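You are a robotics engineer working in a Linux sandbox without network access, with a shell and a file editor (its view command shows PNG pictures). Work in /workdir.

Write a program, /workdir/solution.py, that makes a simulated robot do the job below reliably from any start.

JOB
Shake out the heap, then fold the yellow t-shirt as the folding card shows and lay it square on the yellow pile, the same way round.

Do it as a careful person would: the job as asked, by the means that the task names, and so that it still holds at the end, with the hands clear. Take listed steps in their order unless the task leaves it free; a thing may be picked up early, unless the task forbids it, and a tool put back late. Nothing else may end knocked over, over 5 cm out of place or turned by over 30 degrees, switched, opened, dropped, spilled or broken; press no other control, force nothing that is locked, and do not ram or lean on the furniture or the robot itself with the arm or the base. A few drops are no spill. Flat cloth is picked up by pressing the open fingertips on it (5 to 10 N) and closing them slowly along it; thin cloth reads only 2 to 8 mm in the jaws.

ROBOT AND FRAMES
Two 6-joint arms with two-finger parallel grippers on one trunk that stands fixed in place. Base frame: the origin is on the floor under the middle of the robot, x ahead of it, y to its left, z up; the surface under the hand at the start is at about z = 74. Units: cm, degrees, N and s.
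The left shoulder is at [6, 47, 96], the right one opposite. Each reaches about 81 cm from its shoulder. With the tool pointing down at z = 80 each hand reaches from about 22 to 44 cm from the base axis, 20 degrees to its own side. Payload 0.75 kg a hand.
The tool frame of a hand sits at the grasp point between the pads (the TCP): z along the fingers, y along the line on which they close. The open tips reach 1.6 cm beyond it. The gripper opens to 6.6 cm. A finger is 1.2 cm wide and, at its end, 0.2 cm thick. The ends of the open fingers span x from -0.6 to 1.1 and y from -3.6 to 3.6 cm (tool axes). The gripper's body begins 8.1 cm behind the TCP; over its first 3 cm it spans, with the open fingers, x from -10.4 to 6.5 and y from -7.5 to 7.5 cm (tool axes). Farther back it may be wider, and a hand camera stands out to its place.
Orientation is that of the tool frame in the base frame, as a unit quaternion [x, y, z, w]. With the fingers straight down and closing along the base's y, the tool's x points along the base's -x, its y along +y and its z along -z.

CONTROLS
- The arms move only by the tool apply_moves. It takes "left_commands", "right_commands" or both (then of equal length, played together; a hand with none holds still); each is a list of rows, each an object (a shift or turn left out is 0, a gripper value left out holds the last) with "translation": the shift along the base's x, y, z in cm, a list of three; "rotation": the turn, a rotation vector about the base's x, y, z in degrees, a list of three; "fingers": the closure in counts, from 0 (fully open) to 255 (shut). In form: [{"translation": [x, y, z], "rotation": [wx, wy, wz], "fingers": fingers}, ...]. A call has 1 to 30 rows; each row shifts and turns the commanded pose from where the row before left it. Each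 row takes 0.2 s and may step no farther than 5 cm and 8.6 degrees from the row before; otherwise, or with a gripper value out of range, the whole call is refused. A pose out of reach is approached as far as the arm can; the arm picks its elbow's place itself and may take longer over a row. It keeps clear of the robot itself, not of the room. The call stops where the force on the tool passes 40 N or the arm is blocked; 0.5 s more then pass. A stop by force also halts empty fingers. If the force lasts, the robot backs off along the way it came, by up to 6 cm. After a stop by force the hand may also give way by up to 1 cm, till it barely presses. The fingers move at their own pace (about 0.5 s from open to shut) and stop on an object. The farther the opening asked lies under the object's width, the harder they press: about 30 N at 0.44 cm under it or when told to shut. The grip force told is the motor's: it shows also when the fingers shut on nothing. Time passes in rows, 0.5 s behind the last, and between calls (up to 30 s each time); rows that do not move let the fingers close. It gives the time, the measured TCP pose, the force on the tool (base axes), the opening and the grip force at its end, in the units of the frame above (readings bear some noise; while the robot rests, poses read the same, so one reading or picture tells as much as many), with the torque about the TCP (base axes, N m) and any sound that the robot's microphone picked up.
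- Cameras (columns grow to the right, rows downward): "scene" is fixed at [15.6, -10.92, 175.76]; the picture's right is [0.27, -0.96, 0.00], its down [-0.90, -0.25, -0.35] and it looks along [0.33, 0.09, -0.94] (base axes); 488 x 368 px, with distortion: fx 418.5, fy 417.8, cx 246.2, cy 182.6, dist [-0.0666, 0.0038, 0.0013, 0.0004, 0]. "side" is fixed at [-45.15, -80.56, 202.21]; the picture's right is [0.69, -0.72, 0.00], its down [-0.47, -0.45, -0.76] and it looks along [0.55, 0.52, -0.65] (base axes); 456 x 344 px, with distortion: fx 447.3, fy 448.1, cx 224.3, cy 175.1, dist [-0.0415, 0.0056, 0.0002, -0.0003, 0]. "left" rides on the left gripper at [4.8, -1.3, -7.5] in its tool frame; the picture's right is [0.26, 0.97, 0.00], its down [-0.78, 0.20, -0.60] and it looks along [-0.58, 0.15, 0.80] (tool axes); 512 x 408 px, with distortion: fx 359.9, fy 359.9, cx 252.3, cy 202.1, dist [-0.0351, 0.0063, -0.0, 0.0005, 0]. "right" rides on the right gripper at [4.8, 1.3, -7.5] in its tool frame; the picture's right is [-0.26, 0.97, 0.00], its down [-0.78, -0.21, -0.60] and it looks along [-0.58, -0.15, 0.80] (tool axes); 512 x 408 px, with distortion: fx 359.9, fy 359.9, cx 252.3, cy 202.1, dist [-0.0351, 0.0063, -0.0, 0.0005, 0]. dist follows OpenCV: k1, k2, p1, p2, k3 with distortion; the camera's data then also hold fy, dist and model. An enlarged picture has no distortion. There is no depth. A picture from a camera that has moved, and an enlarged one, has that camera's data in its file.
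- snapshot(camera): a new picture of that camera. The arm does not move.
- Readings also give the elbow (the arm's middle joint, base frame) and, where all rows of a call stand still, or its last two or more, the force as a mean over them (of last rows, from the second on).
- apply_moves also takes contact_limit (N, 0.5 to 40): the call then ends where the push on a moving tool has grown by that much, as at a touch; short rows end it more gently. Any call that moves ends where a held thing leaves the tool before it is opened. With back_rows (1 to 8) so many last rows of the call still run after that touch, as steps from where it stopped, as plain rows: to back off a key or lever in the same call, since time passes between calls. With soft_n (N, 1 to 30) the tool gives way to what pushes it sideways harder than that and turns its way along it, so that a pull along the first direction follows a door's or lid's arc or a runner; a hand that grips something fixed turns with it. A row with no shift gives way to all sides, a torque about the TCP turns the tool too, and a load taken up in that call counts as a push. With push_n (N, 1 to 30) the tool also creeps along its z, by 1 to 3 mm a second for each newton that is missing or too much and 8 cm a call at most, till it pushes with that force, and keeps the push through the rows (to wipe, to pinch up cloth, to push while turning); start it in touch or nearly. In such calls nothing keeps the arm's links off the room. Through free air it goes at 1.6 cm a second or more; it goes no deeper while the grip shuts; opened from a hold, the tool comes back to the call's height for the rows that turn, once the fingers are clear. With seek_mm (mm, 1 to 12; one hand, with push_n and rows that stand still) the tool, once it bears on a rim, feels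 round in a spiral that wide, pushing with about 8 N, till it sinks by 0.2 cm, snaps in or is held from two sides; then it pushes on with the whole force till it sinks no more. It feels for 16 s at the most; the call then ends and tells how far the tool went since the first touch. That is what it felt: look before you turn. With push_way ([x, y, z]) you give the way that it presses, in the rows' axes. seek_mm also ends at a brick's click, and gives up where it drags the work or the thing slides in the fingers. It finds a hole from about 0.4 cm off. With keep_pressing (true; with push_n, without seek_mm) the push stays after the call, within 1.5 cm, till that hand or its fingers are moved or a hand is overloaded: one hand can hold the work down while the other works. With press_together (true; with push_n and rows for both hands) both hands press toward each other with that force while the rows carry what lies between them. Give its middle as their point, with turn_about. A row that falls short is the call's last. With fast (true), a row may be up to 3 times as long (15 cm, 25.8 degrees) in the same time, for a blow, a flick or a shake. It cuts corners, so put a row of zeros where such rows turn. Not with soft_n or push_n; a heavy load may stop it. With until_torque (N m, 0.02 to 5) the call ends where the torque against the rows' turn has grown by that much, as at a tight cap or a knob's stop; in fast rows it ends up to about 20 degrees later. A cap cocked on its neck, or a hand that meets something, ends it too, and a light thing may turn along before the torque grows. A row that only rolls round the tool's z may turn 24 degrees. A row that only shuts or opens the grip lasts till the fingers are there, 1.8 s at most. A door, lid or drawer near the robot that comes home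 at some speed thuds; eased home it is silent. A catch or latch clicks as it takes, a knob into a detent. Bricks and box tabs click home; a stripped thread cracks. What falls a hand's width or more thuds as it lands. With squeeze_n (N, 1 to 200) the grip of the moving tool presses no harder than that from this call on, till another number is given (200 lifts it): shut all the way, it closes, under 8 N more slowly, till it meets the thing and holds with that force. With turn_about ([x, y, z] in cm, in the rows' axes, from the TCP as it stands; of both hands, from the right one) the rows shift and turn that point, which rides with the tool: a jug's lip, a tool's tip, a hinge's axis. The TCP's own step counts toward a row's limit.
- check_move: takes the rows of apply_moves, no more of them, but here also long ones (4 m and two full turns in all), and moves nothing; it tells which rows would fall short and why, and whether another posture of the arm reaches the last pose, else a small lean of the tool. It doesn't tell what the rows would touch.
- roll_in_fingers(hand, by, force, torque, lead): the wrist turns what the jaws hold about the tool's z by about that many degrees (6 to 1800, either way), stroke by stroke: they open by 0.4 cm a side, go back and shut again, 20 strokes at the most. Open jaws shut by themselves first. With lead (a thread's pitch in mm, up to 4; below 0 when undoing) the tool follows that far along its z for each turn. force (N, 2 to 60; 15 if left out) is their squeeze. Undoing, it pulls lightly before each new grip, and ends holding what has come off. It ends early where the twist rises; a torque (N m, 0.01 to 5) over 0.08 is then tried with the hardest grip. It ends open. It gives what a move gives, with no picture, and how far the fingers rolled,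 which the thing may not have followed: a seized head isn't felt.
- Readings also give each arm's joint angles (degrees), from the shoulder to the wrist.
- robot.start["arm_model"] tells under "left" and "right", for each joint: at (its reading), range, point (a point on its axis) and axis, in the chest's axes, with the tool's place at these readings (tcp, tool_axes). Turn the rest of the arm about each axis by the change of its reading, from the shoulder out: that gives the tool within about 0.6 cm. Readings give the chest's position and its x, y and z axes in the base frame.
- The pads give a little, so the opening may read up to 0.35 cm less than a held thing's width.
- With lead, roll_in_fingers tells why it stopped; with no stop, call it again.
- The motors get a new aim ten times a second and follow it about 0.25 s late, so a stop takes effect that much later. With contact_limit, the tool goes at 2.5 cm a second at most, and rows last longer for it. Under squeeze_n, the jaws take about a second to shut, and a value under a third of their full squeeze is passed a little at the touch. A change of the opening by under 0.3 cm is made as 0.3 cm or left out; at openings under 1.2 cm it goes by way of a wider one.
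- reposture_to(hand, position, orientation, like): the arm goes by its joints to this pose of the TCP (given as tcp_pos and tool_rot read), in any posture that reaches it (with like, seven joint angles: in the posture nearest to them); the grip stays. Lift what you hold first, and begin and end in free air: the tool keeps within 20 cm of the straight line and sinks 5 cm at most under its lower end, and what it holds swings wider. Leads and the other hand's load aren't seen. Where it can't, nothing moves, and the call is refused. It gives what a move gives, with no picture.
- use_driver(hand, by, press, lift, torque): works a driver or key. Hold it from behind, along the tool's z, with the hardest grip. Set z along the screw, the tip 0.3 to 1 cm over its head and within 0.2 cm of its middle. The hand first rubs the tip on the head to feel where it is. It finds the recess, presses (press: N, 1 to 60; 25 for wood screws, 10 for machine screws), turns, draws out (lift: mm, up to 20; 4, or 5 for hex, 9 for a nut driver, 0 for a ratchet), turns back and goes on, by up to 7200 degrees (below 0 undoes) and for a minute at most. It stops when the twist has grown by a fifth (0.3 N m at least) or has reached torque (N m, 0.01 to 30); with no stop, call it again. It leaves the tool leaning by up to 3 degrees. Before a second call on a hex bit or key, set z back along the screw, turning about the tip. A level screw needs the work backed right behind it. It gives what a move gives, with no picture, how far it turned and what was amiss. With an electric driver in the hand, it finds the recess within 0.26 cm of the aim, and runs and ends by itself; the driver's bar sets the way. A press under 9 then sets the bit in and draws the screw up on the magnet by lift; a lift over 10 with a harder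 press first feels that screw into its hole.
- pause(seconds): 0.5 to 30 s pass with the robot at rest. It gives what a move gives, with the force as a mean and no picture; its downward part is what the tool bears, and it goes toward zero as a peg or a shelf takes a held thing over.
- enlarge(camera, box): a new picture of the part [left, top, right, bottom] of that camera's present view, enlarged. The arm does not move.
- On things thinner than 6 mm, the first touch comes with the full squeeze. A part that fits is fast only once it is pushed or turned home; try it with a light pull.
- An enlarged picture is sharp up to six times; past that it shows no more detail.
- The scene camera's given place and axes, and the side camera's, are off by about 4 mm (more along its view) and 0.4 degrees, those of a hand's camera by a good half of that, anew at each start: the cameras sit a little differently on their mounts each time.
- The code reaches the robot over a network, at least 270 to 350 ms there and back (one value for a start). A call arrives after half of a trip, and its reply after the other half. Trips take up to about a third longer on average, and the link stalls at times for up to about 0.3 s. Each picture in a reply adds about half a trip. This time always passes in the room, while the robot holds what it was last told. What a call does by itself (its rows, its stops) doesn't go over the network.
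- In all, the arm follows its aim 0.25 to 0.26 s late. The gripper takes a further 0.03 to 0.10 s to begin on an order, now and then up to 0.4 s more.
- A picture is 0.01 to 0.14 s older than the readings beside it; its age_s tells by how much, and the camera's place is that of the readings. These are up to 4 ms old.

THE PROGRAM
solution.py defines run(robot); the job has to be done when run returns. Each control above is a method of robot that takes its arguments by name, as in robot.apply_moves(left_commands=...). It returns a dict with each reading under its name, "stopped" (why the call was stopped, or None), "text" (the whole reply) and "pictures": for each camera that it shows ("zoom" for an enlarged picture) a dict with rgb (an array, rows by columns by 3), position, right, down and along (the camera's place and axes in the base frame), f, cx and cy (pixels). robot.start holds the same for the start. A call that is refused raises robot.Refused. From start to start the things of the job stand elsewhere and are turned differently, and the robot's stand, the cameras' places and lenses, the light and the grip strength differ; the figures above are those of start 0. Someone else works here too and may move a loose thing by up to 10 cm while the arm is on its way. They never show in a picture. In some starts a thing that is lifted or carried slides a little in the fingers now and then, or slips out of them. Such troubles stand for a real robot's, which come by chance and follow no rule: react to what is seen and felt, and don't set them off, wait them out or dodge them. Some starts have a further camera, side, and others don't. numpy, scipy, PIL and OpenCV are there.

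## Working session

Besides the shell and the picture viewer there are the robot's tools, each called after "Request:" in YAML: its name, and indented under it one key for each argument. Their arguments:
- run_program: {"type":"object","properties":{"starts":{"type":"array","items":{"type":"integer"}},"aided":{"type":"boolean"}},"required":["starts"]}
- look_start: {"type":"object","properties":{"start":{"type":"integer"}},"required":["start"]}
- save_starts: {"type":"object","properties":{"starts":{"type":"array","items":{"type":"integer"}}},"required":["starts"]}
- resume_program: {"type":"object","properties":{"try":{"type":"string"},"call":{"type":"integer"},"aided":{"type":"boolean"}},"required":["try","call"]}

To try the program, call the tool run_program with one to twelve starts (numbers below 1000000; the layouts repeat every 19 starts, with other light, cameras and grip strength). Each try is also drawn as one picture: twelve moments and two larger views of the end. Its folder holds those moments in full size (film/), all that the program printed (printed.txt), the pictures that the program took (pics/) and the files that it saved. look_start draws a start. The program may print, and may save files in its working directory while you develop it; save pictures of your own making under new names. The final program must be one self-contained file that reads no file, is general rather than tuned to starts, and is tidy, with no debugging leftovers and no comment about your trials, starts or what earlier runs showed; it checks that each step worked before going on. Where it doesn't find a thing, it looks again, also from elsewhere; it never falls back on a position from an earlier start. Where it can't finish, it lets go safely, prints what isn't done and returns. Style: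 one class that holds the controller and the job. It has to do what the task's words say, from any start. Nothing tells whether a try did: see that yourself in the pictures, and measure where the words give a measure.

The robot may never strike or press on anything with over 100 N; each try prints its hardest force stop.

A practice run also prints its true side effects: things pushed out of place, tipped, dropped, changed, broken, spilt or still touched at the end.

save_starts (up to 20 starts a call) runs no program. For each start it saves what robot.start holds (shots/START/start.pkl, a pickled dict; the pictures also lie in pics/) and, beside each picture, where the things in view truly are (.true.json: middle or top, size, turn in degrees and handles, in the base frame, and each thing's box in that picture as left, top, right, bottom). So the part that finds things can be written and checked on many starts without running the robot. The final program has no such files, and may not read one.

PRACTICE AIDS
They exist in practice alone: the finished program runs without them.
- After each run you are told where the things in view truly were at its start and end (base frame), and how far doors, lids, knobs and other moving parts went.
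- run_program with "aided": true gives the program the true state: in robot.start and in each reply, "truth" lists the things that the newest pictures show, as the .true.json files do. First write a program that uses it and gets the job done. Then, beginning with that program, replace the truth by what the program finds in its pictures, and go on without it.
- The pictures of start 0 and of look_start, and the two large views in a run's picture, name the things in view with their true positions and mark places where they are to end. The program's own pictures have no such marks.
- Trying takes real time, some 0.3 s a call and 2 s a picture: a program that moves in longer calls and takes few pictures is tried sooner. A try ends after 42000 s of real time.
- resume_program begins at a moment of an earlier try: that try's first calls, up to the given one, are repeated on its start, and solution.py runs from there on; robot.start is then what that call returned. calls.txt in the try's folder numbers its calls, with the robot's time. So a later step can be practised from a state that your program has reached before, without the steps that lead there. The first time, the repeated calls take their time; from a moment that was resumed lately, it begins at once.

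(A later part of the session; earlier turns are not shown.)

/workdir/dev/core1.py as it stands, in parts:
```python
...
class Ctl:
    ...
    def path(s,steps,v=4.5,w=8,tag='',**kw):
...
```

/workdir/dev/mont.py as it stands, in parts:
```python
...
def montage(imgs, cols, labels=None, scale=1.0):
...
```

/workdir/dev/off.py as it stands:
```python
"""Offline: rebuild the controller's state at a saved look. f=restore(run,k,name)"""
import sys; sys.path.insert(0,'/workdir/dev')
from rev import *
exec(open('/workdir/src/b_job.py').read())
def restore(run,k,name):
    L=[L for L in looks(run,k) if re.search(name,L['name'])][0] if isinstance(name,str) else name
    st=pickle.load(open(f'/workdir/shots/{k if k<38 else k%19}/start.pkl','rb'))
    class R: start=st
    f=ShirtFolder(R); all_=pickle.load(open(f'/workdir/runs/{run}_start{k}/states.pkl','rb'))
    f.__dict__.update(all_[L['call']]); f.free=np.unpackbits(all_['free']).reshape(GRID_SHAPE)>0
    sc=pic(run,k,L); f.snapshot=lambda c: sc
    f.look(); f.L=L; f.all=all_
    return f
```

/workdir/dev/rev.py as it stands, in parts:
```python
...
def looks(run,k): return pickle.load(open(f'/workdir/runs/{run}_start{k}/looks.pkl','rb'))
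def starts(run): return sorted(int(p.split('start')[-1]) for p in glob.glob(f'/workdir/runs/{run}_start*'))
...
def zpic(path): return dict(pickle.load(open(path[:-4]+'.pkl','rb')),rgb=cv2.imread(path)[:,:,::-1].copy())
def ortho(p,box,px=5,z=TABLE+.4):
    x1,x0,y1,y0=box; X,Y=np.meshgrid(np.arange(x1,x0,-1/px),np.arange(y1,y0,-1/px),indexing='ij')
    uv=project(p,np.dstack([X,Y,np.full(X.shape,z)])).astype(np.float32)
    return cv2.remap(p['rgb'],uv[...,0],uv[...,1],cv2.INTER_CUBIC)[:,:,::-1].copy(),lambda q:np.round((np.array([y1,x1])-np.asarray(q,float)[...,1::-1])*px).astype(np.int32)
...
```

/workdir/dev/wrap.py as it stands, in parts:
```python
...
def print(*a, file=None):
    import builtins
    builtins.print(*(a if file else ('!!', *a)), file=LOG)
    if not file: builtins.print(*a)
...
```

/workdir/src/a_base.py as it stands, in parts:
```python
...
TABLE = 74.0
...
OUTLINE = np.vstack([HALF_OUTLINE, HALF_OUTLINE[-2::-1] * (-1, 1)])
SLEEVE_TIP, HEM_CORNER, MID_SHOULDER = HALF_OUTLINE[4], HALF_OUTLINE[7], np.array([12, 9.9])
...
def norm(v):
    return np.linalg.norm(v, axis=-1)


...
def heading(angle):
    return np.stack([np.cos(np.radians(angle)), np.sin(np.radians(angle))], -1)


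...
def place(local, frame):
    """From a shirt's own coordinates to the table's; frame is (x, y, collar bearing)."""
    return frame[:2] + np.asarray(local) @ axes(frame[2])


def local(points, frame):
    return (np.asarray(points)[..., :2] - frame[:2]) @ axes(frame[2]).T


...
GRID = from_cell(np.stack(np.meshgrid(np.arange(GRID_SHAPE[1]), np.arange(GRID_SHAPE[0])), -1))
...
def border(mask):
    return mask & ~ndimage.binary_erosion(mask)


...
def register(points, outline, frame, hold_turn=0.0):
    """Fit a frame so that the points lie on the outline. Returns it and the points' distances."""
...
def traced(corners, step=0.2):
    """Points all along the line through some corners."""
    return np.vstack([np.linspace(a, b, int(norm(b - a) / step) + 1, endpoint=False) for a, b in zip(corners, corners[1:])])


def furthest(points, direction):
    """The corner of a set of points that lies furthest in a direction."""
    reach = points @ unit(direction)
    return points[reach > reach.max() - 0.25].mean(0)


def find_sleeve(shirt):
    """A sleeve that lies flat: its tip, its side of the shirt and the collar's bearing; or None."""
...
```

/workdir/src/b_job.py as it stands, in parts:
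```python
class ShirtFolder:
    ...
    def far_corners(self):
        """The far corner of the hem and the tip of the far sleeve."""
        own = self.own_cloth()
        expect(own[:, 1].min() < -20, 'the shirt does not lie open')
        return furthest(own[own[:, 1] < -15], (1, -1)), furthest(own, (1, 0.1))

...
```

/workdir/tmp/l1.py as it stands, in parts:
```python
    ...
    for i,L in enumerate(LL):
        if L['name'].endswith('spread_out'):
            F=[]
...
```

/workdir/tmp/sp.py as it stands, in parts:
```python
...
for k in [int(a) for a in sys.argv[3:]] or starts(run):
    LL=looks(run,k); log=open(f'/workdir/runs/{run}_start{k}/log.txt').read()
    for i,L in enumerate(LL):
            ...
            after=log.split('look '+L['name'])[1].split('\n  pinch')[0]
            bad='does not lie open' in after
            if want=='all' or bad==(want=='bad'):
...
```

View /workdir/tmp/a.png

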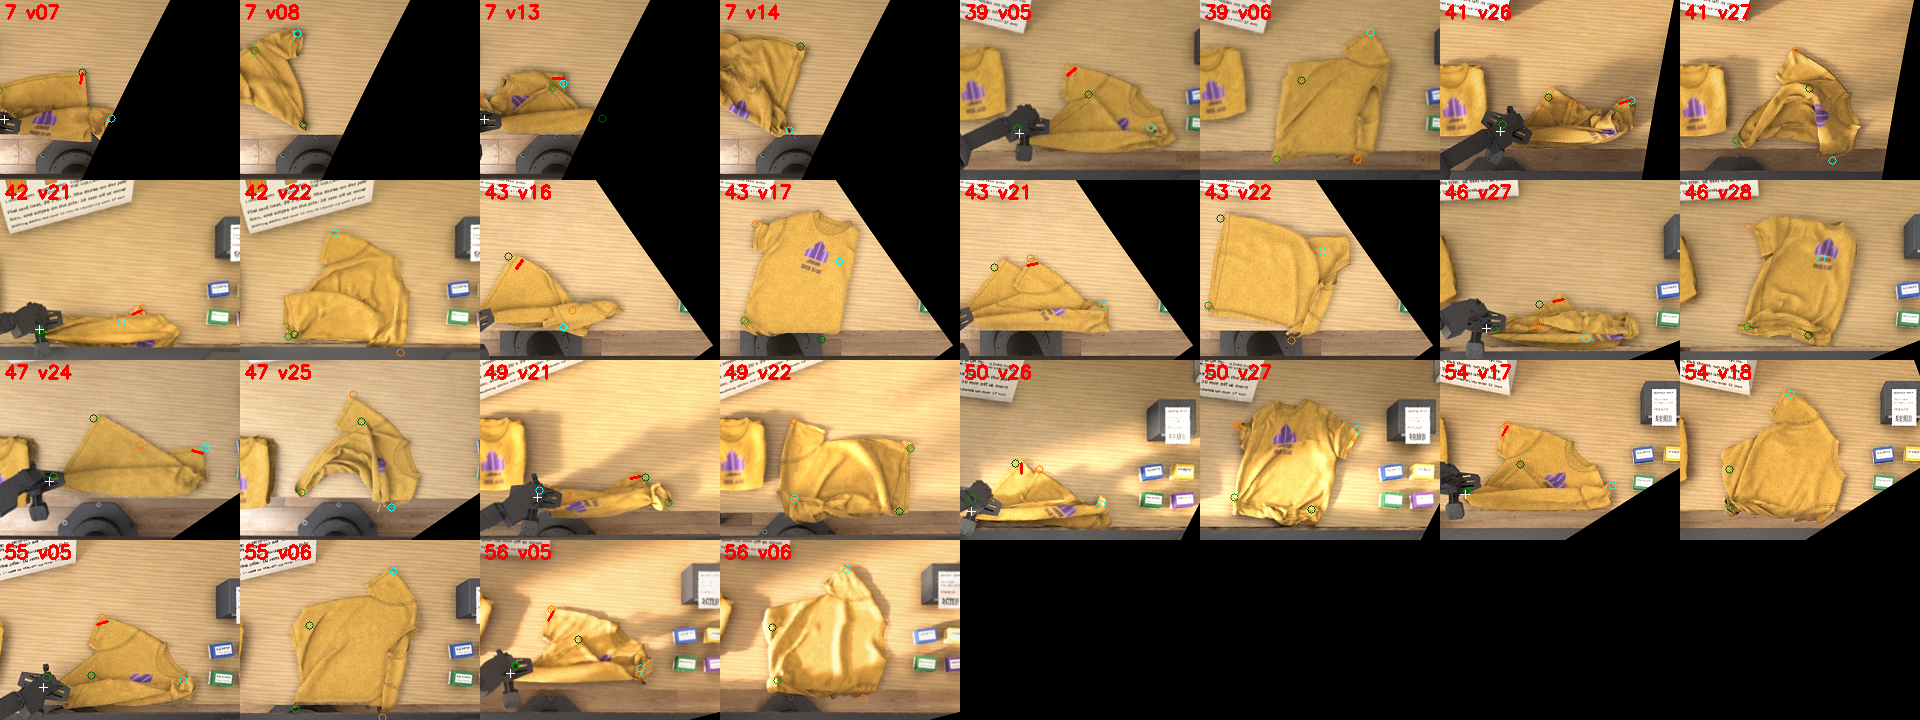

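```bash
cd /workdir; cat > tmp/c1.py <<'E'
import sys; sys.path.insert(0,'/workdir/dev')
from off import *
def stats(f):
    (corner, tip), own = f.far_corners(), local(GRID[border(f.shirt)], f.frame)
    ring = own[abs(norm(own - corner) - 1.6) < 0.2]
    sleeve = f.rim[norm(local(f.rim, f.frame) - tip) < 19]
    frame, misfit = register(sleeve, traced(OUTLINE), np.r_[place(tip - SLEEVE_TIP, f.frame), f.frame[2]])
    shoulder = f.rim[norm(f.rim - place(MID_SHOULDER, frame)).argmin()]
    hem = place(furthest(ring, (-1, -1)), f.frame)
    s=find_sleeve(f.shirt)
    return f"area {f.shirt.sum()/25:.0f} tip {np.round(tip-SLEEVE_TIP,1)} {norm(tip-SLEEVE_TIP):.1f} corner {np.round(corner-HEM_CORNER,1)} turn {frame[2]-f.frame[2]:.0f} mis {np.median(misfit):.2f} len {norm(hem-shoulder):.1f} sleeve {s and (np.round(s.tip),s.side,s.collar)}"
for run in ('040','041','042'):
  for k in starts(run):
    LL=looks(run,k); log=open(f'/workdir/runs/{run}_start{k}/log.txt').read()
    for L in LL:
        if L['name'].endswith('spread_out'):
            after=log.split('look '+L['name'])[1].split('\n  pinch')[0]
            bad='does not lie open' in after
            try:
                f=restore(run,k,L); s=stats(f)
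            except Exception as e: s=repr(e)
            print(run,k,L['name'][:3],'BAD' if bad else 'ok ',s)
E
python tmp/c1.py 2>&1 | cut -c1-200
```

```text
040 20 v05 BAD area 28 tip [  5.8 -26.5] 27.1 corner [14.6  2.5] turn -1 mis 0.35 len 5.4 sleeve None
040 20 v06 BAD area 1176 tip [-1.3 -2.1] 2.5 corner [-5.7 -2.4] turn -1 mis 0.70 len 38.8 sleeve None
040 21 v07 BAD area 31 tip [  5.8 -23.3] 24.0 corner [14.7  4.5] turn -7 mis 0.94 len 5.4 sleeve None
040 21 v08 BAD area 1073 tip [-1.3 -2.9] 3.2 corner [-5.4  4.3] turn -14 mis 0.92 len 33.6 sleeve None
040 21 v12 BAD area 31 tip [  5.8 -25.8] 26.4 corner [14.7  3.7] turn -33 mis 0.61 len 5.6 sleeve None
040 21 v13 BAD area 1269 tip [-0.7 -2.1] 2.2 corner [-3.9  3.5] turn 1 mis 0.35 len 38.6 sleeve (array([ 63., -27.]), 1, np.float64(268.0))
040 22 v05 ok  area 6 tip [  5.8 -22.6] 23.3 corner [14.6  9.7] turn 19 mis 0.24 len 2.8 sleeve None
040 22 v06 ok  area 1223 tip [-3.4 -9. ] 9.6 corner [-6.5  0.4] turn 12 mis 0.42 len 39.7 sleeve None
040 24 v05 ok  area 2 tip [-18.5 -83.1] 85.1 corner [ -9.9 -48.9] turn -45 mis 0.00 len 1.0 sleeve None
040 24 v06 ok  area 1389 tip [-1.5 -5.8] 6.0 corner [-6.7 -3.9] turn 10 mis 0.31 len 44.1 sleeve (array([ 62., -19.]), 1, np.float64(276.0))
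040 26 v06 ok  RuntimeError('the shirt does not lie open')
040 26 v07 ok  area 1358 tip [-2.1 -2.9] 3.6 corner [-3.6 -1.4] turn 1 mis 0.15 len 45.0 sleeve None
040 27 v05 BAD RuntimeError('the shirt does not lie open')
040 27 v06 BAD area 1348 tip [-2.1 -2. ] 2.9 corner [-4.6  5.5] turn 2 mis 0.28 len 37.0 sleeve (array([ 62., -27.]), 1, np.float64(272.0))
040 27 v10 ok  RuntimeError('the shirt does not lie open')
040 27 v11 ok  area 1329 tip [-0.5 -2. ] 2.1 corner [-5.8 -2.5] turn 3 mis 0.28 len 42.6 sleeve None
040 28 v05 ok  area 56 tip [  2.6 -28.7] 28.8 corner [11.1 -9.5] turn -23 mis 0.84 len 16.8 sleeve None
040 28 v06 ok  area 1111 tip [-3.1 -1.9] 3.7 corner [-7.6 -2.4] turn -0 mis 0.23 len 43.9 sleeve (array([ 64., -31.]), 1, np.float64(268.0))
040 31 v06 ok  RuntimeError('the shirt does not lie open')
040 31 v07 ok  area 1392 tip [-6.3 -5.3] 8.3 corner [-11.9   2.3] turn 6 mis 0.11 len 39.5 sleeve (array([ 62., -15.]), 1, np.float64(276.0))
040 31 v18 ok  area 70 tip [  1.2 -16.6] 16.7 corner [10.2  3. ] turn -7 mis 0.23 len 16.8 sleeve None
040 31 v19 ok  area 1395 tip [-4.5 -7.8] 9.0 corner [-3.5  0.5] turn -2 mis 0.39 len 38.5 sleeve None
040 35 v06 ok  ValueError('zero-size array to reduction operation minimum which has no identity')
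040 35 v07 ok  area 1396 tip [-1.1 -8.1] 8.2 corner [-9.9 -5.4] turn 11 mis 0.20 len 44.6 sleeve (array([ 63., -17.]), 1, np.float64(280.0))
041 19 v05 ok  area 1454 tip [ 1.3 -0.4] 1.4 corner [-2.4  5.5] turn -1 mis 0.33 len 39.2 sleeve (array([ 66., -28.]), 1, np.float64(268.0))
041 19 v21 BAD area 1273 tip [ -0.2 -11.2] 11.2 corner [-1.6 -1.1] turn 3 mis 0.36 len 36.7 sleeve (array([ 64., -18.]), 1, np.float64(272.0))
041 21 v05 ok  area 1404 tip [ 1.1 -1.8] 2.1 corner [-2.7 -1.8] turn 2 mis 0.17 len 45.2 sleeve (array([ 66., -27.]), 1, np.float64(268.0))
041 23 v05 ok  area 1416 tip [ 0.7 -1.1] 1.3 corner [-6.1 -0.6] turn 3 mis 0.28 len 44.0 sleeve (array([ 63., -25.]), 1, np.float64(268.0))
041 24 v05 ok  area 1510 tip [ 1.2 -5.3] 5.4 corner [-6.6 -3.4] turn 6 mis 0.19 len 44.7 sleeve (array([ 66., -15.]), 1, np.float64(276.0))
041 24 v11 ok  area 1483 tip [ 1.4 -3.7] 3.9 corner [-6.1 -3.5] turn 2 mis 0.40 len 43.9 sleeve (array([ 66., -17.]), 1, np.float64(268.0))
041 25 v05 ok  area 1376 tip [ 1.8 -2.9] 3.4 corner [-5.4  0. ] turn 1 mis 0.26 len 42.4 sleeve (array([ 66., -26.]), 1, np.float64(272.0))
041 26 v06 ok  area 1217 tip [-5.2 -0.8] 5.2 corner [-7.3 -0.2] turn -3 mis 0.49 len 43.8 sleeve None
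041 29 v05 ok  area 1485 tip [ 0.6 -0.3] 0.6 corner [-6.9  0.5] turn 1 mis 0.26 len 43.4 sleeve (array([ 65., -26.]), 1, np.float64(268.0))
041 30 v13 ok  area 1640 tip [2.  1.3] 2.3 corner [3.4 0.7] turn -4 mis 0.23 len 44.6 sleeve (array([ 66., -34.]), 1, np.float64(264.0))
041 31 v09 ok  area 1445 tip [-11.7   0.2] 11.7 corner [-1.6  3.5] turn -17 mis 0.77 len 45.4 sleeve None
041 33 v05 ok  area 1427 tip [-0.4 -0.8] 0.9 corner [-1.7 -1.2] turn -1 mis 0.33 len 44.3 sleeve (array([ 68., -31.]), 1, np.float64(268.0))
041 34 v05 ok  area 1503 tip [ 1.  -1.3] 1.6 corner [-3.  -1.3] turn 3 mis 0.23 len 44.4 sleeve (array([ 65., -25.]), 1, np.float64(272.0))
041 37 v05 BAD area 1290 tip [ 0.6 -9.1] 9.2 corner [-7.6  2.7] turn 19 mis 0.37 len 37.2 sleeve (array([ 65., -13.]), 1, np.float64(284.0))
041 37 v09 ok  area 1557 tip [ 1.  -2.1] 2.3 corner [-0.5 -0.1] turn 3 mis 0.23 len 43.4 sleeve (array([ 65., -21.]), 1, np.float64(272.0))
042 7 v08 BAD area 570 tip [-14.9  -4.8] 15.7 corner [-16.2   9.3] turn -31 mis 1.08 len 23.0 sleeve None
042 7 v14 BAD area 794 tip [-17.1  -8.6] 19.1 corner [-7.7 11. ] turn -27 mis 0.94 len 30.6 sleeve (array([59., -3.]), -1, np.float64(20.0))
042 39 v06 BAD area 1197 tip [ 0.6 -0.5] 0.8 corner [-2.7  8. ] turn 0 mis 0.28 len 33.6 sleeve None
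042 39 v24 ok  area 1489 tip [0.8 1.9] 2.0 corner [-0.5  0.3] turn -4 mis 0.30 len 44.7 sleeve (array([ 65., -31.]), 1, np.float64(268.0))
042 41 v06 ok  area 1360 tip [ 1.  -3.4] 3.5 corner [-3.4  0.3] turn 4 mis 0.45 len 41.0 sleeve (array([ 65., -25.]), 1, np.float64(268.0))
042 41 v27 BAD area 802 tip [ -5.9 -17.8] 18.8 corner [ 2.8 16.6] turn 27 mis 0.20 len 16.9 sleeve (array([ 59., -13.]), 1, np.float64(296.0))
042 42 v06 ok  area 1466 tip [ 1.7 -3. ] 3.4 corner [-7.5 -1.7] turn 2 mis 0.25 len 43.4 sleeve (array([ 64., -22.]), 1, np.float64(268.0))
042 42 v22 BAD area 1119 tip [ -5.3 -18.1] 18.9 corner [ 3.5 14. ] turn 39 mis 0.23 len 17.3 sleeve (array([57., -5.]), 1, np.float64(308.0))
042 43 v06 ok  area 1243 tip [-9.3 -6.2] 11.2 corner [-16.7  -2.9] turn 3 mis 0.34 len 43.3 sleeve None
042 43 v17 BAD area 1252 tip [-6.3 -5.6] 8.5 corner [-1.   9.5] turn -7 mis 1.26 len 33.8 sleeve None
042 43 v22 BAD area 1348 tip [ -7.2 -28.5] 29.4 corner [1.8 5.5] turn 43 mis 0.26 len 16.9 sleeve None
042 46 v06 ok  area 1424 tip [ 2.2 -2.9] 3.6 corner [-5.4 -1.6] turn 3 mis 0.24 len 43.5 sleeve (array([ 67., -25.]), 1, np.float64(272.0))
042 46 v28 BAD area 1248 tip [-2.9 -5.3] 6.0 corner [4. 6.] turn -29 mis 0.77 len 35.2 sleeve (array([25.,  5.]), 1, np.float64(44.0))
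042 47 v06 ok  area 1318 tip [-1.1  0.1] 1.1 corner [-3.1  4.6] turn -3 mis 0.21 len 40.5 sleeve (array([ 66., -34.]), 1, np.float64(264.0))
042 47 v25 BAD area 756 tip [ -5.1 -16.7] 17.4 corner [ 3.5 17.3] turn 26 mis 0.24 len 17.3 sleeve (array([ 62., -12.]), 1, np.float64(292.0))
042 49 v06 ok  area 1463 tip [ 1.8 -0.2] 1.8 corner [-1.2 -1.1] turn -0 mis 0.24 len 44.9 sleeve (array([ 66., -31.]), 1, np.float64(268.0))
042 49 v22 BAD area 1164 tip [ -9.6 -32.2] 33.6 corner [-0.9  1.3] turn 37 mis 0.46 len 17.3 sleeve (array([55.,  0.]), -1, np.float64(104.0))
042 50 v07 ok  area 1567 tip [ 0.3 -5.4] 5.5 corner [-3.6 -3. ] turn 5 mis 0.14 len 44.4 sleeve (array([ 65., -14.]), 1, np.float64(280.0))
042 50 v27 BAD area 1263 tip [-2.7 -9.4] 9.8 corner [-1.8  3.8] turn -14 mis 1.73 len 38.5 sleeve (array([ 51., -28.]), -1, np.float64(4.0))
042 54 v09 ok  area 1462 tip [ 0.7 -0.6] 0.9 corner [-1.6 -0.8] turn -4 mis 0.28 len 44.1 sleeve (array([ 66., -22.]), 1, np.float64(264.0))
042 54 v18 BAD area 1189 tip [ -0.5 -12.5] 12.5 corner [-11.3   1.8] turn 19 mis 0.39 len 36.0 sleeve (array([ 65., -10.]), 1, np.float64(284.0))
042 54 v23 ok  area 1523 tip [ 0.1 -2.9] 2.9 corner [ 0.2 -0.8] turn 0 mis 0.15 len 44.7 sleeve None
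042 55 v06 BAD area 1396 tip [ 1.1 -1.1] 1.6 corner [-3.1  5.4] turn 2 mis 0.18 len 38.2 sleeve (array([ 66., -25.]), 1, np.float64(268.0))
042 55 v11 ok  area 1419 tip [ 2.2 -5.6] 6.0 corner [-3.5 -2.1] turn 4 mis 0.43 len 41.1 sleeve (array([ 67., -20.]), 1, np.float64(272.0))
042 56 v06 BAD area 1323 tip [ 1.4 -6.5] 6.7 corner [-4.4  2.9] turn 6 mis 0.36 len 37.3 sleeve (array([ 67., -16.]), 1, np.float64(276.0))
042 56 v11 ok  area 1498 tip [ 1.  -5.8] 5.9 corner [-3.1 -1.9] turn 8 mis 0.36 len 43.4 sleeve (array([ 66., -17.]), 1, np.float64(276.0))
```

```bash
cd /workdir; for k in 47 49 41 46 50 55 56; do echo "--- $k"; awk '/^== stack/{f=1} f&&n<13{print; n++}' runs/042_start$k/log.txt | grep -v "^\[" | cut -c1-210 | grep "pinch\|widths\|ends" ; done; echo; awk '/^== fold_hem/{f=1} f&&n<45{print; n++}' runs/042_start42/log.txt | cut -c1-230
```

```text
--- 47
  ends [-12.6, 11.8] sides [-7.1, 11.8]
  pinch {'left': [33.7, -7.0, 74.0, 18.9, -4.5, -47.9], 'right': [46.0, -7.2, 74.0, -5.6, 5.7, 44.9]} [6.4, 6.4]
  widths [0.34, 0.87] {'left': [0.2, -1.1], 'right': [0.8, 0.1]} gap 13.0
--- 49
  ends [-12.1, 12.4] sides [-8.6, 10.8]
  pinch {'left': [34.7, -8.8, 74.0, 22.4, -10.1, -50.8], 'right': [46.0, -9.1, 74.0, -5.5, 5.8, 43.5]} [6.4, 6.4]
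  widths [0.43, 0.82] {'left': [0.1, -0.7], 'right': [0.8, -0.2]} gap 12.0
--- 41
  ends [-11.3, 12.9] sides [-8.9, 10.9]
  pinch {'left': [34.5, -9.3, 74.0, 21.5, -7.6, -48.2], 'right': [46.0, -10.0, 74.0, -5.4, 5.9, 42.8]} [6.4, 6.4]
  widths [0.65, 0.76] {'left': [0.0, -0.8], 'right': [0.3, 0.5]} gap 11.7
  ends [-11.3, 12.9] sides [-8.9, 10.9]
--- 46
  ends [-11.1, 12.7] sides [-8.6, 11.6]
  pinch {'left': [34.0, -7.3, 74.0, 17.8, -0.2, -38.7], 'right': [46.7, -7.1, 74.0, -4.2, 7.1, 44.4]} [6.4, 6.4]
  widths [0.78, 0.74] {'left': [0.0, -1.1], 'right': [0.5, 0.7]} gap 13.3
  ends [-11.1, 12.7] sides [-8.6, 11.6]
--- 50
  ends [-11.3, 12.3] sides [-7.6, 11.9]
  pinch {'left': [33.2, -8.4, 74.0, 20.1, -6.3, -48.8], 'right': [45.5, -9.2, 74.0, -5.2, 6.1, 40.7]} [6.4, 6.4]
  widths [0.77, 0.77] {'left': [-0.2, -1.2], 'right': [0.5, 0.0]} gap 13.0
  ends [-11.3, 12.3] sides [-7.6, 11.9]
--- 55
  ends [-10.3, 13.0] sides [-9.0, 10.8]
  pinch {'left': [33.3, -7.8, 74.0, 20.5, -5.1, -45.6], 'right': [45.6, -7.7, 74.0, -5.6, 5.7, 44.8]} [6.4, 6.4]
  widths [0.74, 0.89] {'left': [0.0, -0.7], 'right': [0.5, -0.1]} gap 12.9
  ends [-10.3, 13.0] sides [-9.0, 10.8]
--- 56
  ends [-11.6, 12.5] sides [-8.0, 12.6]
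  pinch {'left': [36.1, -9.1, 74.0, 21.3, -8.2, -49.8], 'right': [47.6, -9.2, 74.0, -5.7, 5.6, 45.3]} [6.4, 6.4]
  widths [0.73, 0.76] {'left': [-0.1, -1.1], 'right': [0.8, 0.0]} gap 12.4
  ends [-11.6, 12.5] sides [-8.0, 12.6]

== fold_hem call 108 wall 1592 t 215.2
  pinch {'left': [45.4, 5.5, 74.0, -0.3, -7.0, -2.5], 'right': [31.0, 6.5, 74.0, 25.0, -1.4, 13.0]} [5.0, 5.0]
[109] fold_hem 11r wall 1596 t 220.1  left joints allow a turn about the tool's z of: [210.0, -140.0] | right joints allow a turn about the tool's z of: [100.0, -130.0]
     l [45.3, 8.5, 76.4, -0.3, -7.6, -2.0] err [-0.1, 0.4, -0.2] F [0.5, 0.1, 0.5] w 5.02 q [43, 48, 0, 70, 8, 56, 36]
     r [29.9, 7.9, 75.9, 25.2, -0.8, 13.6] err [-0.5, -1.0, -0.7] F [-1.5, -5.1, 0.5] w 4.96 q [75, 58, 0, 54, -24, 64, 71]
[110] fold_hem 13r push wall 1642 t 223.5  left joints allow a turn about the tool's z of: [210.0, -130.0] | right joints allow a turn about the tool's z of: [100.0, -110.0]
     l [45.7, 5.1, 74.7, -0.0, -8.1, -1.8] err [0.3, 0.6, 0.2] F [-3.7, 4.9, 10.0] w 0.85 q [45, 55, 0, 60, 8, 58, 39]
     r [31.1, 7.4, 74.6, 26.1, 0.9, 14.1] err [-0.5, 0.5, -0.4] F [1.7, 6.9, 9.6] w 0.27 q [74, 57, 0, 58, -26, 58, 72]
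  widths [0.85, 0.27] {'left': [0.3, -0.5], 'right': [0.1, 0.9]} gap 14.8
[111] fold_hem 2r wall 1663 t 224.8  right joints allow a turn about the tool's z of: [100.0, -110.0]
     r [31.5, 8.2, 74.6, 26.6, 0.6, 13.1] err [0.4, -1.0, 0.0] F [-0.8, -6.6, 8.0] w 0.27 q [74, 60, 0, 54, -26, 60, 72]
[112] fold_hem 6r push wall 1699 t 227.0  right joints allow a turn about the tool's z of: [100.0, -80.0]
     r [30.6, 9.6, 74.6, 27.5, 3.5, 13.4] err [-0.1, -0.6, 0.5] F [-0.5, 0.7, 1.7] w 4.52 q [75, 60, 0, 53, -27, 58, 74]
[113] fold_hem 6r wall 1735 t 229.1  right joints allow a turn about the tool's z of: [100.0, -240.0]
     r [28.1, 9.2, 81.3, 26.7, 1.6, 13.1] err [-0.3, -1.2, -1.7] F [0.8, 2.0, -0.4] w 3.21 q [77, 53, 0, 53, -24, 67, 72]
[114] fold_hem 8r wall 1810 t 232.2  right joints allow a turn about the tool's z of: [180.0, -170.0]
     r [19.6, -65.6, 104.4, 0.8, 1.2, -53.6] err [-0.4, 0.2, 0.4] F [-0.4, 1.2, -0.7] w 3.21 q [-58, -23, 0, 113, 4, 89, -5]
  pinch {'right': [31.0, 6.1, 74.0, 21.2, -1.3, 15.8]} [5.4]
[115] fold_hem 11r wall 1891 t 235.5  right hand out of reach, approached as far as the arm can: row 10 (row 10: the arm would meet the other arm; short by 2.7 cm and 1.0 degrees) | right joints allow a turn about the tool's z of:
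     r [29.7, 7.7, 82.4, 21.9, 0.4, 16.2] err [-0.5, -0.9, 5.8] F [-2.0, -4.6, -0.4] w 5.42 q [74, 51, 0, 54, -19, 69, 63]
!! EXPECT a hand did not get where it was sent
!! A step went wrong: a hand did not get where it was sent.
[116] start 6r wall 1938 t 237.8  left joints allow a turn about the tool's z of: [210.0, -130.0] | right joints allow a turn about the tool's z of: [110.0, -230.0]
     l [44.8, 5.9, 81.2, -2.0, -5.9, -2.3] err [-0.7, 0.8, -2.3] F [-0.3, -0.3, -1.1] w 3.25 q [45, 48, 0, 59, 8, 69, 40]
     r [27.9, 7.7, 89.8, 22.1, -0.5, 16.0] err [0.3, 0.1, -1.7] F [0.0, -0.7, -1.8] w 3.21 q [76, 47, 0, 46, -19, 81, 62]
[117] start 8r wall 1940 t 240.8  left joints allow a turn about the tool's z of: [170.0, -170.0] | right joints allow a turn about the tool's z of: [170.0, -170.0]
     l [20.1, 61.8, 104.1, 0.4, -1.1, 46.9] err [0.1, -0.2, 0.1] F [-1.2, -1.8, -1.4] w 3.25 q [-50, -31, 0, 120, 3, 91, -3]
     r [20.2, -64.6, 104.6, 1.1, 1.0, -54.3] err [0.3, 1.3, 0.6] F [-0.7, 0.6, -1.0] w 3.21 q [-56, -24, 0, 114, 5, 89, -1]
## attempt 1
== take_loose_corner call 117 wall 1940 t 240.8
  look v13_take_loose_corner 118 T [[35.7, 8.9, 74.7], [45.0, 6.7, 76.1], [35.1, -21.9, 77.0], [37.9, -24.7, 74.5]] neck [34.9, -36.4, 74.2] open 0.49 top 77.5 pile [38.3, 36.4, 4.5]
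  sleeve None 0.06
  sleeve None 0.06
  pinch {'right': [40.2, -35.6, 74.0, 0.0, 0.0, 87.6]} [3.5]
[119] take_loose_corner 11r wall 1946 t 245.9  right joints allow a turn about the tool's z of: [250.0, -100.0]
     r [40.0, -36.1, 76.8, -0.7, 1.1, 87.4] err [-0.0, -0.6, 0.7] F [0.5, -0.4, -0.4] w 3.52 q [16, 21, 0, 121, 5, 37, -76]
[120] take_loose_corner 6r push wall 2013 t 249.8  right joints allow a turn about the tool's z of: [250.0, -100.0]
     r [40.0, -35.7, 74.2, -0.8, 1.2, 87.6] err [-0.1, -0.8, 0.2] F [-3.0, -0.1, 7.7] w 0.36 q [16, 25, 0, 120, 5, 33, -76]
  widths [0.36] {'right': [-0.2, -0.1]} gap 104.0
== hang_and_trail call 120 wall 2013 t 249.8
[121] hang_and_trail 11r wall 2082 t 252.9  right joints allow a turn about the tool's z of: [220.0, -120.0]
     r [42.0, -15.0, 140.4, 53.0, 49.4, 88.4] err [1.0, -0.1, -1.6] F [2.0, 0.1, -0.6] w 0.34 q [39, -2, 0, 49, 6, 58, -49]
[122] hang_and_trail 12r wall 2159 t 256.1  right joints allow a turn about the tool's z of: [220.0, -120.0]
     r [41.9, -14.8, 140.6, 52.8, 49.9, 88.3] err [0.9, 0.2, -1.4] F [-0.2, 0.3, -2.3] w 0.34 q [39, -1, 0, 48, 6, 59, -48]
[123] hang_and_trail 25r wall 2311 t 262.0  right joints allow a turn about the tool's z of: [250.0, -90.0]
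```

```bash
cd /workdir; cat tmp/cp.py | cut -c1-250; cat tmp/st.py | cut -c1-250; ls runs/042_start47 runs/042_start49 | tr '\n' ' '
```

```text
import sys; sys.path.insert(0,'/workdir/dev')
from off import *
ims=[];lab=[]
for run in ('039','040','041'):
  for k in starts(run):
    log=open(f'runs/{run}_start{k}/log.txt').read()
    if '== stack' not in log: continue
    b=log[log.index('== stack'):]; w=re.search(r"widths (\[.*?\]) (\{.*?\})",b)
    if not w: continue
    call=int(re.search(r'call (\d+)',b).group(1)); L=[L for L in looks(run,k) if L['call']<=call][-1]
    p=pic(run,k,L); v=top_view(p); d=depth_in(cloth_in(v)); g=L['grips'][-2:] if len(L['grips'])==2 else L['grips'][:2]
    out=[]
    if len(g)<2: continue
    for pose,op in g:
        ends=[pose[:2]+s*op/2*heading(pose[5]+90) for s in(1,-1)]; out.append(np.round(sorted(sample(d,np.array(ends))),1).tolist())
    print(run,k,w.group(1),w.group(2),'depth outer/inner',out)
    c=np.mean([q[0][:2] for q in g],0); ims.append(draw(run,k,L,box=(c[0]+15,c[1]+14,c[0]-15,c[1]-10) if 0 else (c[0]+15,c[0]-15,c[1]+14,c[1]-10),px=11,rim=False,outline=False)); lab.append(f'{run} {k} {w.group(1)}')
cv2.imwrite('/workdir/tmp/a.png',montage(ims,6,lab,1))
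import sys; sys.path.insert(0,'/workdir/dev')
from rev import *
run=sys.argv[1]; tags=sys.argv[2].split(','); ims=[];lab=[]; S=int(os.environ.get('S',260))
for k in map(int,sys.argv[3:]):
    for tag in tags:
        t,cam=tag.split(':') if ':' in tag else (tag,'scene')
        fs=sorted(glob.glob(f'/workdir/runs/{run}_start{k}/z_{t}*_{cam}.png'),key=lambda f:int(re.search(r'(\d+)_\w+.png',f).group(1)) if re.search(r'(\d+)_\w+.png',f) else 0)
        im=cv2.imread(fs[-1]) if fs else np.zeros((S,S,3),np.uint8)
        s=S/max(im.shape[:2]); im=cv2.resize(im,None,fx=s,fy=s,interpolation=cv2.INTER_AREA); o=np.zeros((S,S,3),np.uint8); o[:im.shape[0],:im.shape[1]]=im[:S,:S]
        ims.append(o); lab.append(f'{k} {tag}')
cv2.imwrite('/workdir/tmp/a.png',montage(ims,len(tags),lab,1))
runs/042_start47: calls.txt film film.png log.txt looks.pkl pics printed.txt solution.py states.pkl v01_survey.png v02_take_loose_corner.png v03_hang_and_trail.png v04_hang_and_drape.png v05_start.png v06_spread_out.png v07_make_room.png v08_turn_over.png v09_turn_over.png v10_turn_over.png v11_turn_over.png v12_turn_over.png v13_turn_over.png v14_turn_over.png v15_turn_over.png v16_fold_far_side.png v17_fold_far_side.png v18_fold_hem.png v19_fold_hem.png v20_fetch_pile.png v21_take_loose_corner.png v22_hang_and_trail.png v23_hang_and_drape.png v24_start.png v25_spread_out.png v26_take_loose_corner.png v27_hang_and_trail.png z_far141_scene.pkl z_far141_scene.png z_hem151_scene.pkl z_hem151_scene.png z_near126_scene.pkl z_near126_scene.png  runs/042_start49: calls.txt film film.png log.txt looks.pkl pics printed.txt solution.py states.pkl v01_survey.png v02_take_loose_corner.png v03_hang_and_trail.png v04_hang_and_drape.png v05_start.png v06_spread_out.png v07_make_room.png v08_turn_over.png v09_turn_over.png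 v10_turn_over.png v11_turn_over.png v12_fold_far_side.png v13_fold_far_side.png v14_fold_hem.png v15_fold_hem.png v16_fetch_pile.png v17_take_loose_corner.png v18_hang_and_trail.png v19_hang_and_trail.png v20_hang_and_drape.png v21_start.png v22_spread_out.png v23_make_room.png v24_take_loose_corner.png v25_hang_and_trail.png z_far113_scene.pkl z_far113_scene.png z_hem123_scene.pkl z_hem123_scene.png z_near104_scene.pkl z_near104_scene.png 
```

```bash
cd /workdir; cat > tmp/cp2.py <<'E'
import sys; sys.path.insert(0,'/workdir/dev')
from off import *
ims=[];lab=[]
for run in sys.argv[1].split(','):
  for k in starts(run):
    log=open(f'runs/{run}_start{k}/log.txt').read()
    for m in re.finditer(r'== stack call (\d+)',log):
        b=log[m.start():]; w=re.search(r"widths (\[.*?\]) (\{.*?\})",b); call=int(m.group(1))
        if not w: continue
        L=[L for L in looks(run,k) if L['call']<=call][-1]
        zs=[z for z in glob.glob(f'runs/{run}_start{k}/z_hem*_scene.png') if 0<call-int(re.search(r'hem(\d+)',z).group(1))+1<30]
        if not zs or len(L['grips'])<2: continue
        g=L['grips'][:2]; c=np.mean([q[0][:2] for q in g],0)
        o,cc=ortho(zpic(zs[0]),(c[0]+14,c[0]-14,c[1]+14,c[1]-9),12,TABLE+1)
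        for pose,op in g: cv2.line(o,*(tuple(cc(pose[:2]+s*op/2*heading(pose[5]+90)).tolist()) for s in(1,-1)),(0,0,255),1)
        for p,col in zip(L['T']['own_corners'],[(0,160,0),(0,90,0),(255,255,0),(0,120,255)]): cv2.circle(o,tuple(cc(p).tolist()),4,col,1)
        ims.append(o); lab.append(f'{run} {k} {w.group(1)}')
cv2.imwrite('/workdir/tmp/a.png',montage(ims,6,lab,1)); print(len(ims))
E
python tmp/cp2.py 040,041,042
```

```text
15
```

View /workdir/tmp/a.png

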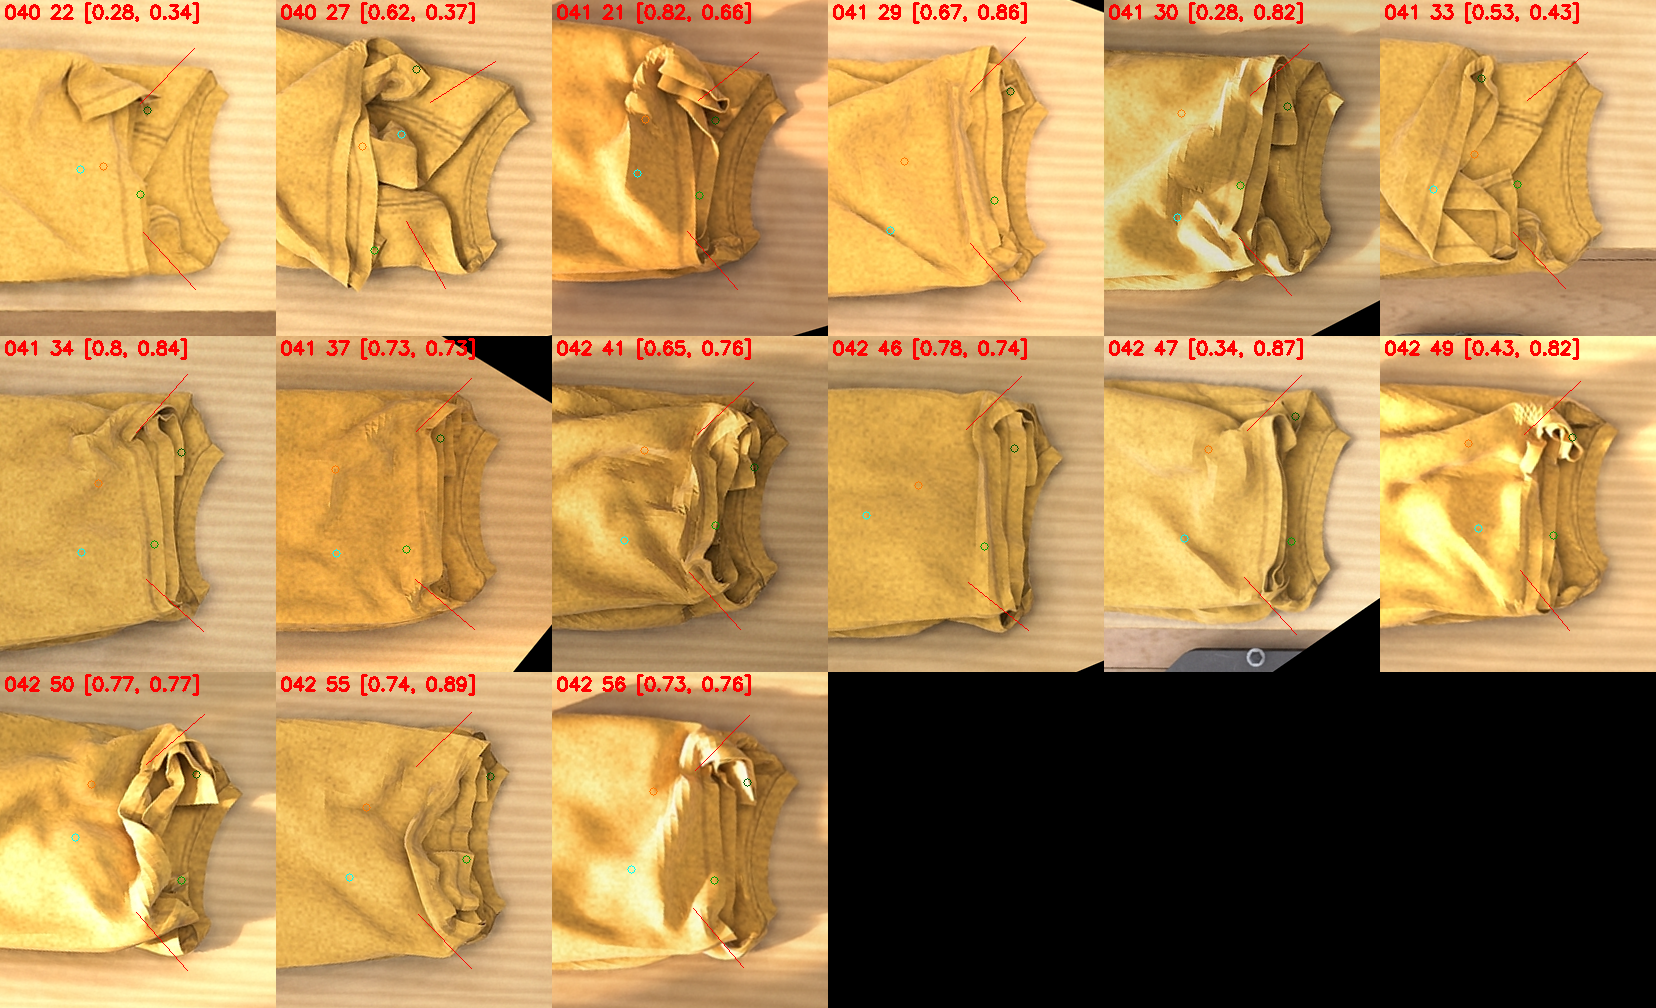

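```bash
cd /workdir; for rk in 041_start30 042_start47 042_start49 042_start41 042_start46 042_start50 042_start55 042_start56 041_start21 041_start29 041_start34 041_start37; do echo "--- $rk"; awk '/^== stack/{f=1} f&&n<10{print; n++}' runs/$rk/log.txt | grep "^     l\|pinch\|push" | cut -c1-150 | sed 's/left joints.*//; s/, .right.*//' ; done
```

```text
--- 041_start30
  pinch {'left': [33.7, -6.6, 74.0, 16.2, -1.5, -47.7]
     l [31.0, -8.0, 77.8, 17.9, -2.0, -47.7] err [-0.2, 0.6, 0.0] F [-1.1, 1.1, 1.4] w 6.6 q [73, 58, 0, 50, -24, 65, 34]
[190] stack 13r push wall 4795 t 438.0  
     l [33.5, -7.0, 74.9, 17.9, -1.5, -48.1] err [-1.0, -0.5, 0.4] F [-2.7, 2.6, 10.6] w 0.28 q [70, 61, 0, 50, -24, 62, 32]
--- 042_start47
  pinch {'left': [33.7, -7.0, 74.0, 18.9, -4.5, -47.9]
     l [30.7, -8.7, 77.2, 18.5, -6.2, -48.3] err [-0.6, 0.5, -0.6] F [-1.2, 2.7, 0.4] w 6.57 q [71, 57, 0, 52, -18, 59, 30]
[158] stack 13r push wall 4019 t 362.9  
     l [33.8, -8.0, 74.7, 19.0, -7.2, -48.9] err [-1.0, -1.1, -0.3] F [-1.3, -3.4, 12.3] w 0.34 q [68, 60, 0, 52, -18, 54, 28]
--- 042_start49
  pinch {'left': [34.7, -8.8, 74.0, 22.4, -10.1, -50.8]
     l [32.0, -9.5, 78.1, 23.7, -11.6, -50.7] err [-0.3, 1.0, 0.3] F [-0.7, 0.6, 1.4] w 6.55 q [73, 57, 0, 54, -30, 53, 37]
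[130] stack 13r push wall 2183 t 271.5  
     l [34.8, -9.5, 75.3, 24.5, -14.0, -51.9] err [-1.0, -0.4, 1.1] F [-2.1, 0.3, 12.8] w 0.43 q [70, 60, 0, 54, -30, 47, 36]
--- 042_start41
  pinch {'left': [34.5, -9.3, 74.0, 21.5, -7.6, -48.2]
     l [32.4, -11.2, 77.7, 21.8, -11.1, -48.6] err [0.3, 0.3, -0.1] F [0.5, -1.5, 1.0] w 6.59 q [72, 58, 0, 50, -23, 56, 34]
[153] stack 13r push wall 2514 t 290.8  
     l [34.5, -10.2, 74.9, 21.4, -10.5, -49.2] err [-0.3, -1.2, 0.3] F [-1.1, -3.5, 11.5] w 0.65 q [70, 61, 0, 50, -23, 53, 32]
--- 042_start46
  pinch {'left': [34.0, -7.3, 74.0, 17.8, -0.2, -38.7]
     l [31.7, -9.5, 77.0, 18.2, -3.0, -39.2] err [-0.2, 0.3, -0.8] F [-1.0, 3.5, 1.3] w 6.6 q [71, 59, 0, 49, -21, 65, 40]
[128] stack 13r push wall 2132 t 260.3  
     l [34.1, -8.4, 75.2, 17.9, -2.7, -39.8] err [-0.7, -1.5, -0.1] F [0.7, -5.6, 12.0] w 0.78 q [69, 60, 0, 49, -20, 63, 37]
--- 042_start50
  pinch {'left': [33.2, -8.4, 74.0, 20.1, -6.3, -48.8]
     l [31.2, -10.2, 77.1, 20.7, -8.5, -49.3] err [0.4, 0.2, -0.7] F [-1.6, 4.6, 1.2] w 6.56 q [72, 60, 0, 48, -21, 59, 31]
[132] stack 13r push wall 2623 t 284.2  
     l [33.0, -9.6, 74.8, 20.5, -8.8, -50.1] err [-0.4, -1.5, -0.4] F [-0.5, -2.6, 11.7] w 0.77 q [70, 62, 0, 48, -21, 56, 29]
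--- 042_start55
  pinch {'left': [33.3, -7.8, 74.0, 20.5, -5.1, -45.6]
     l [30.9, -9.5, 77.6, 21.2, -7.0, -46.0] err [-0.1, 0.5, -0.2] F [-0.6, -0.6, 0.9] w 6.55 q [73, 57, 0, 52, -23, 59, 37]
[184] stack 13r push wall 5761 t 415.7  
     l [33.3, -8.5, 74.9, 21.2, -6.9, -46.5] err [-0.7, -0.8, 0.1] F [-1.4, -3.1, 11.5] w 0.74 q [70, 60, 0, 53, -23, 56, 35]
--- 042_start56
  pinch {'left': [36.1, -9.1, 74.0, 21.3, -8.2, -49.8]
     l [33.4, -10.2, 77.6, 23.1, -11.7, -50.3] err [-0.2, 0.9, -0.2] F [-0.3, 0.8, 0.0] w 6.57 q [70, 57, 0, 54, -22, 54, 30]
[154] stack 13r push wall 5488 t 345.2  
     l [36.0, -10.2, 74.3, 23.7, -13.5, -51.1] err [-0.9, -0.7, -0.4] F [-0.6, -1.4, 13.0] w 0.73 q [67, 61, 0, 52, -22, 48, 28]
--- 041_start21
  pinch {'left': [36.9, -8.6, 74.0, 21.4, -7.9, -49.0]
     l [34.1, -9.6, 77.1, 21.3, -10.1, -49.3] err [-0.4, 1.1, -0.7] F [-0.8, 5.0, 0.2] w 6.6 q [70, 57, 0, 54, -21, 54, 31]
[125] stack 13r push wall 2925 t 271.1  
     l [36.6, -10.1, 75.1, 22.4, -12.7, -50.6] err [-1.3, -0.9, -0.0] F [-2.1, -2.6, 11.4] w 0.82 q [68, 60, 0, 52, -21, 49, 28]
--- 041_start29
  pinch {'left': [33.2, -8.6, 74.0, 21.4, -7.8, -48.9]
     l [31.7, -9.1, 77.6, 22.0, -7.7, -49.3] err [0.8, 1.6, -0.2] F [-1.2, 3.0, 0.7] w 6.55 q [73, 56, 0, 55, -24, 55, 36]
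[127] stack 13r push wall 2967 t 275.1  
     l [33.0, -9.7, 75.5, 22.6, -10.0, -50.5] err [-0.1, -0.1, 0.8] F [-1.3, -2.7, 11.0] w 0.67 q [72, 58, 0, 55, -25, 51, 35]
--- 041_start34
  pinch {'left': [33.5, -7.9, 74.0, 22.2, -5.4, -42.4]
     l [30.7, -10.1, 77.4, 21.9, -6.7, -43.1] err [-0.6, 0.2, -0.4] F [-0.5, 1.1, 0.8] w 6.57 q [73, 58, 0, 51, -21, 58, 39]
[123] stack 13r push wall 2827 t 263.7  
     l [33.4, -8.9, 75.1, 22.4, -8.5, -43.7] err [-1.3, -1.4, 0.2] F [-2.3, -5.1, 11.6] w 0.8 q [70, 58, 0, 56, -22, 51, 38]
--- 041_start37
  pinch {'left': [32.9, -9.1, 74.0, 20.8, -3.3, -40.4]
     l [30.6, -11.5, 77.6, 22.4, -8.2, -41.1] err [-0.2, -0.0, -0.2] F [-1.0, 0.6, 0.7] w 6.61 q [72, 58, 0, 50, -22, 61, 40]
[180] stack 13r push wall 4186 t 418.4  
     l [32.6, -10.1, 74.3, 21.4, -6.2, -41.5] err [-1.0, -1.6, -0.4] F [-0.4, -6.4, 11.5] w 0.73 q [70, 62, 0, 49, -21, 60, 37]
```

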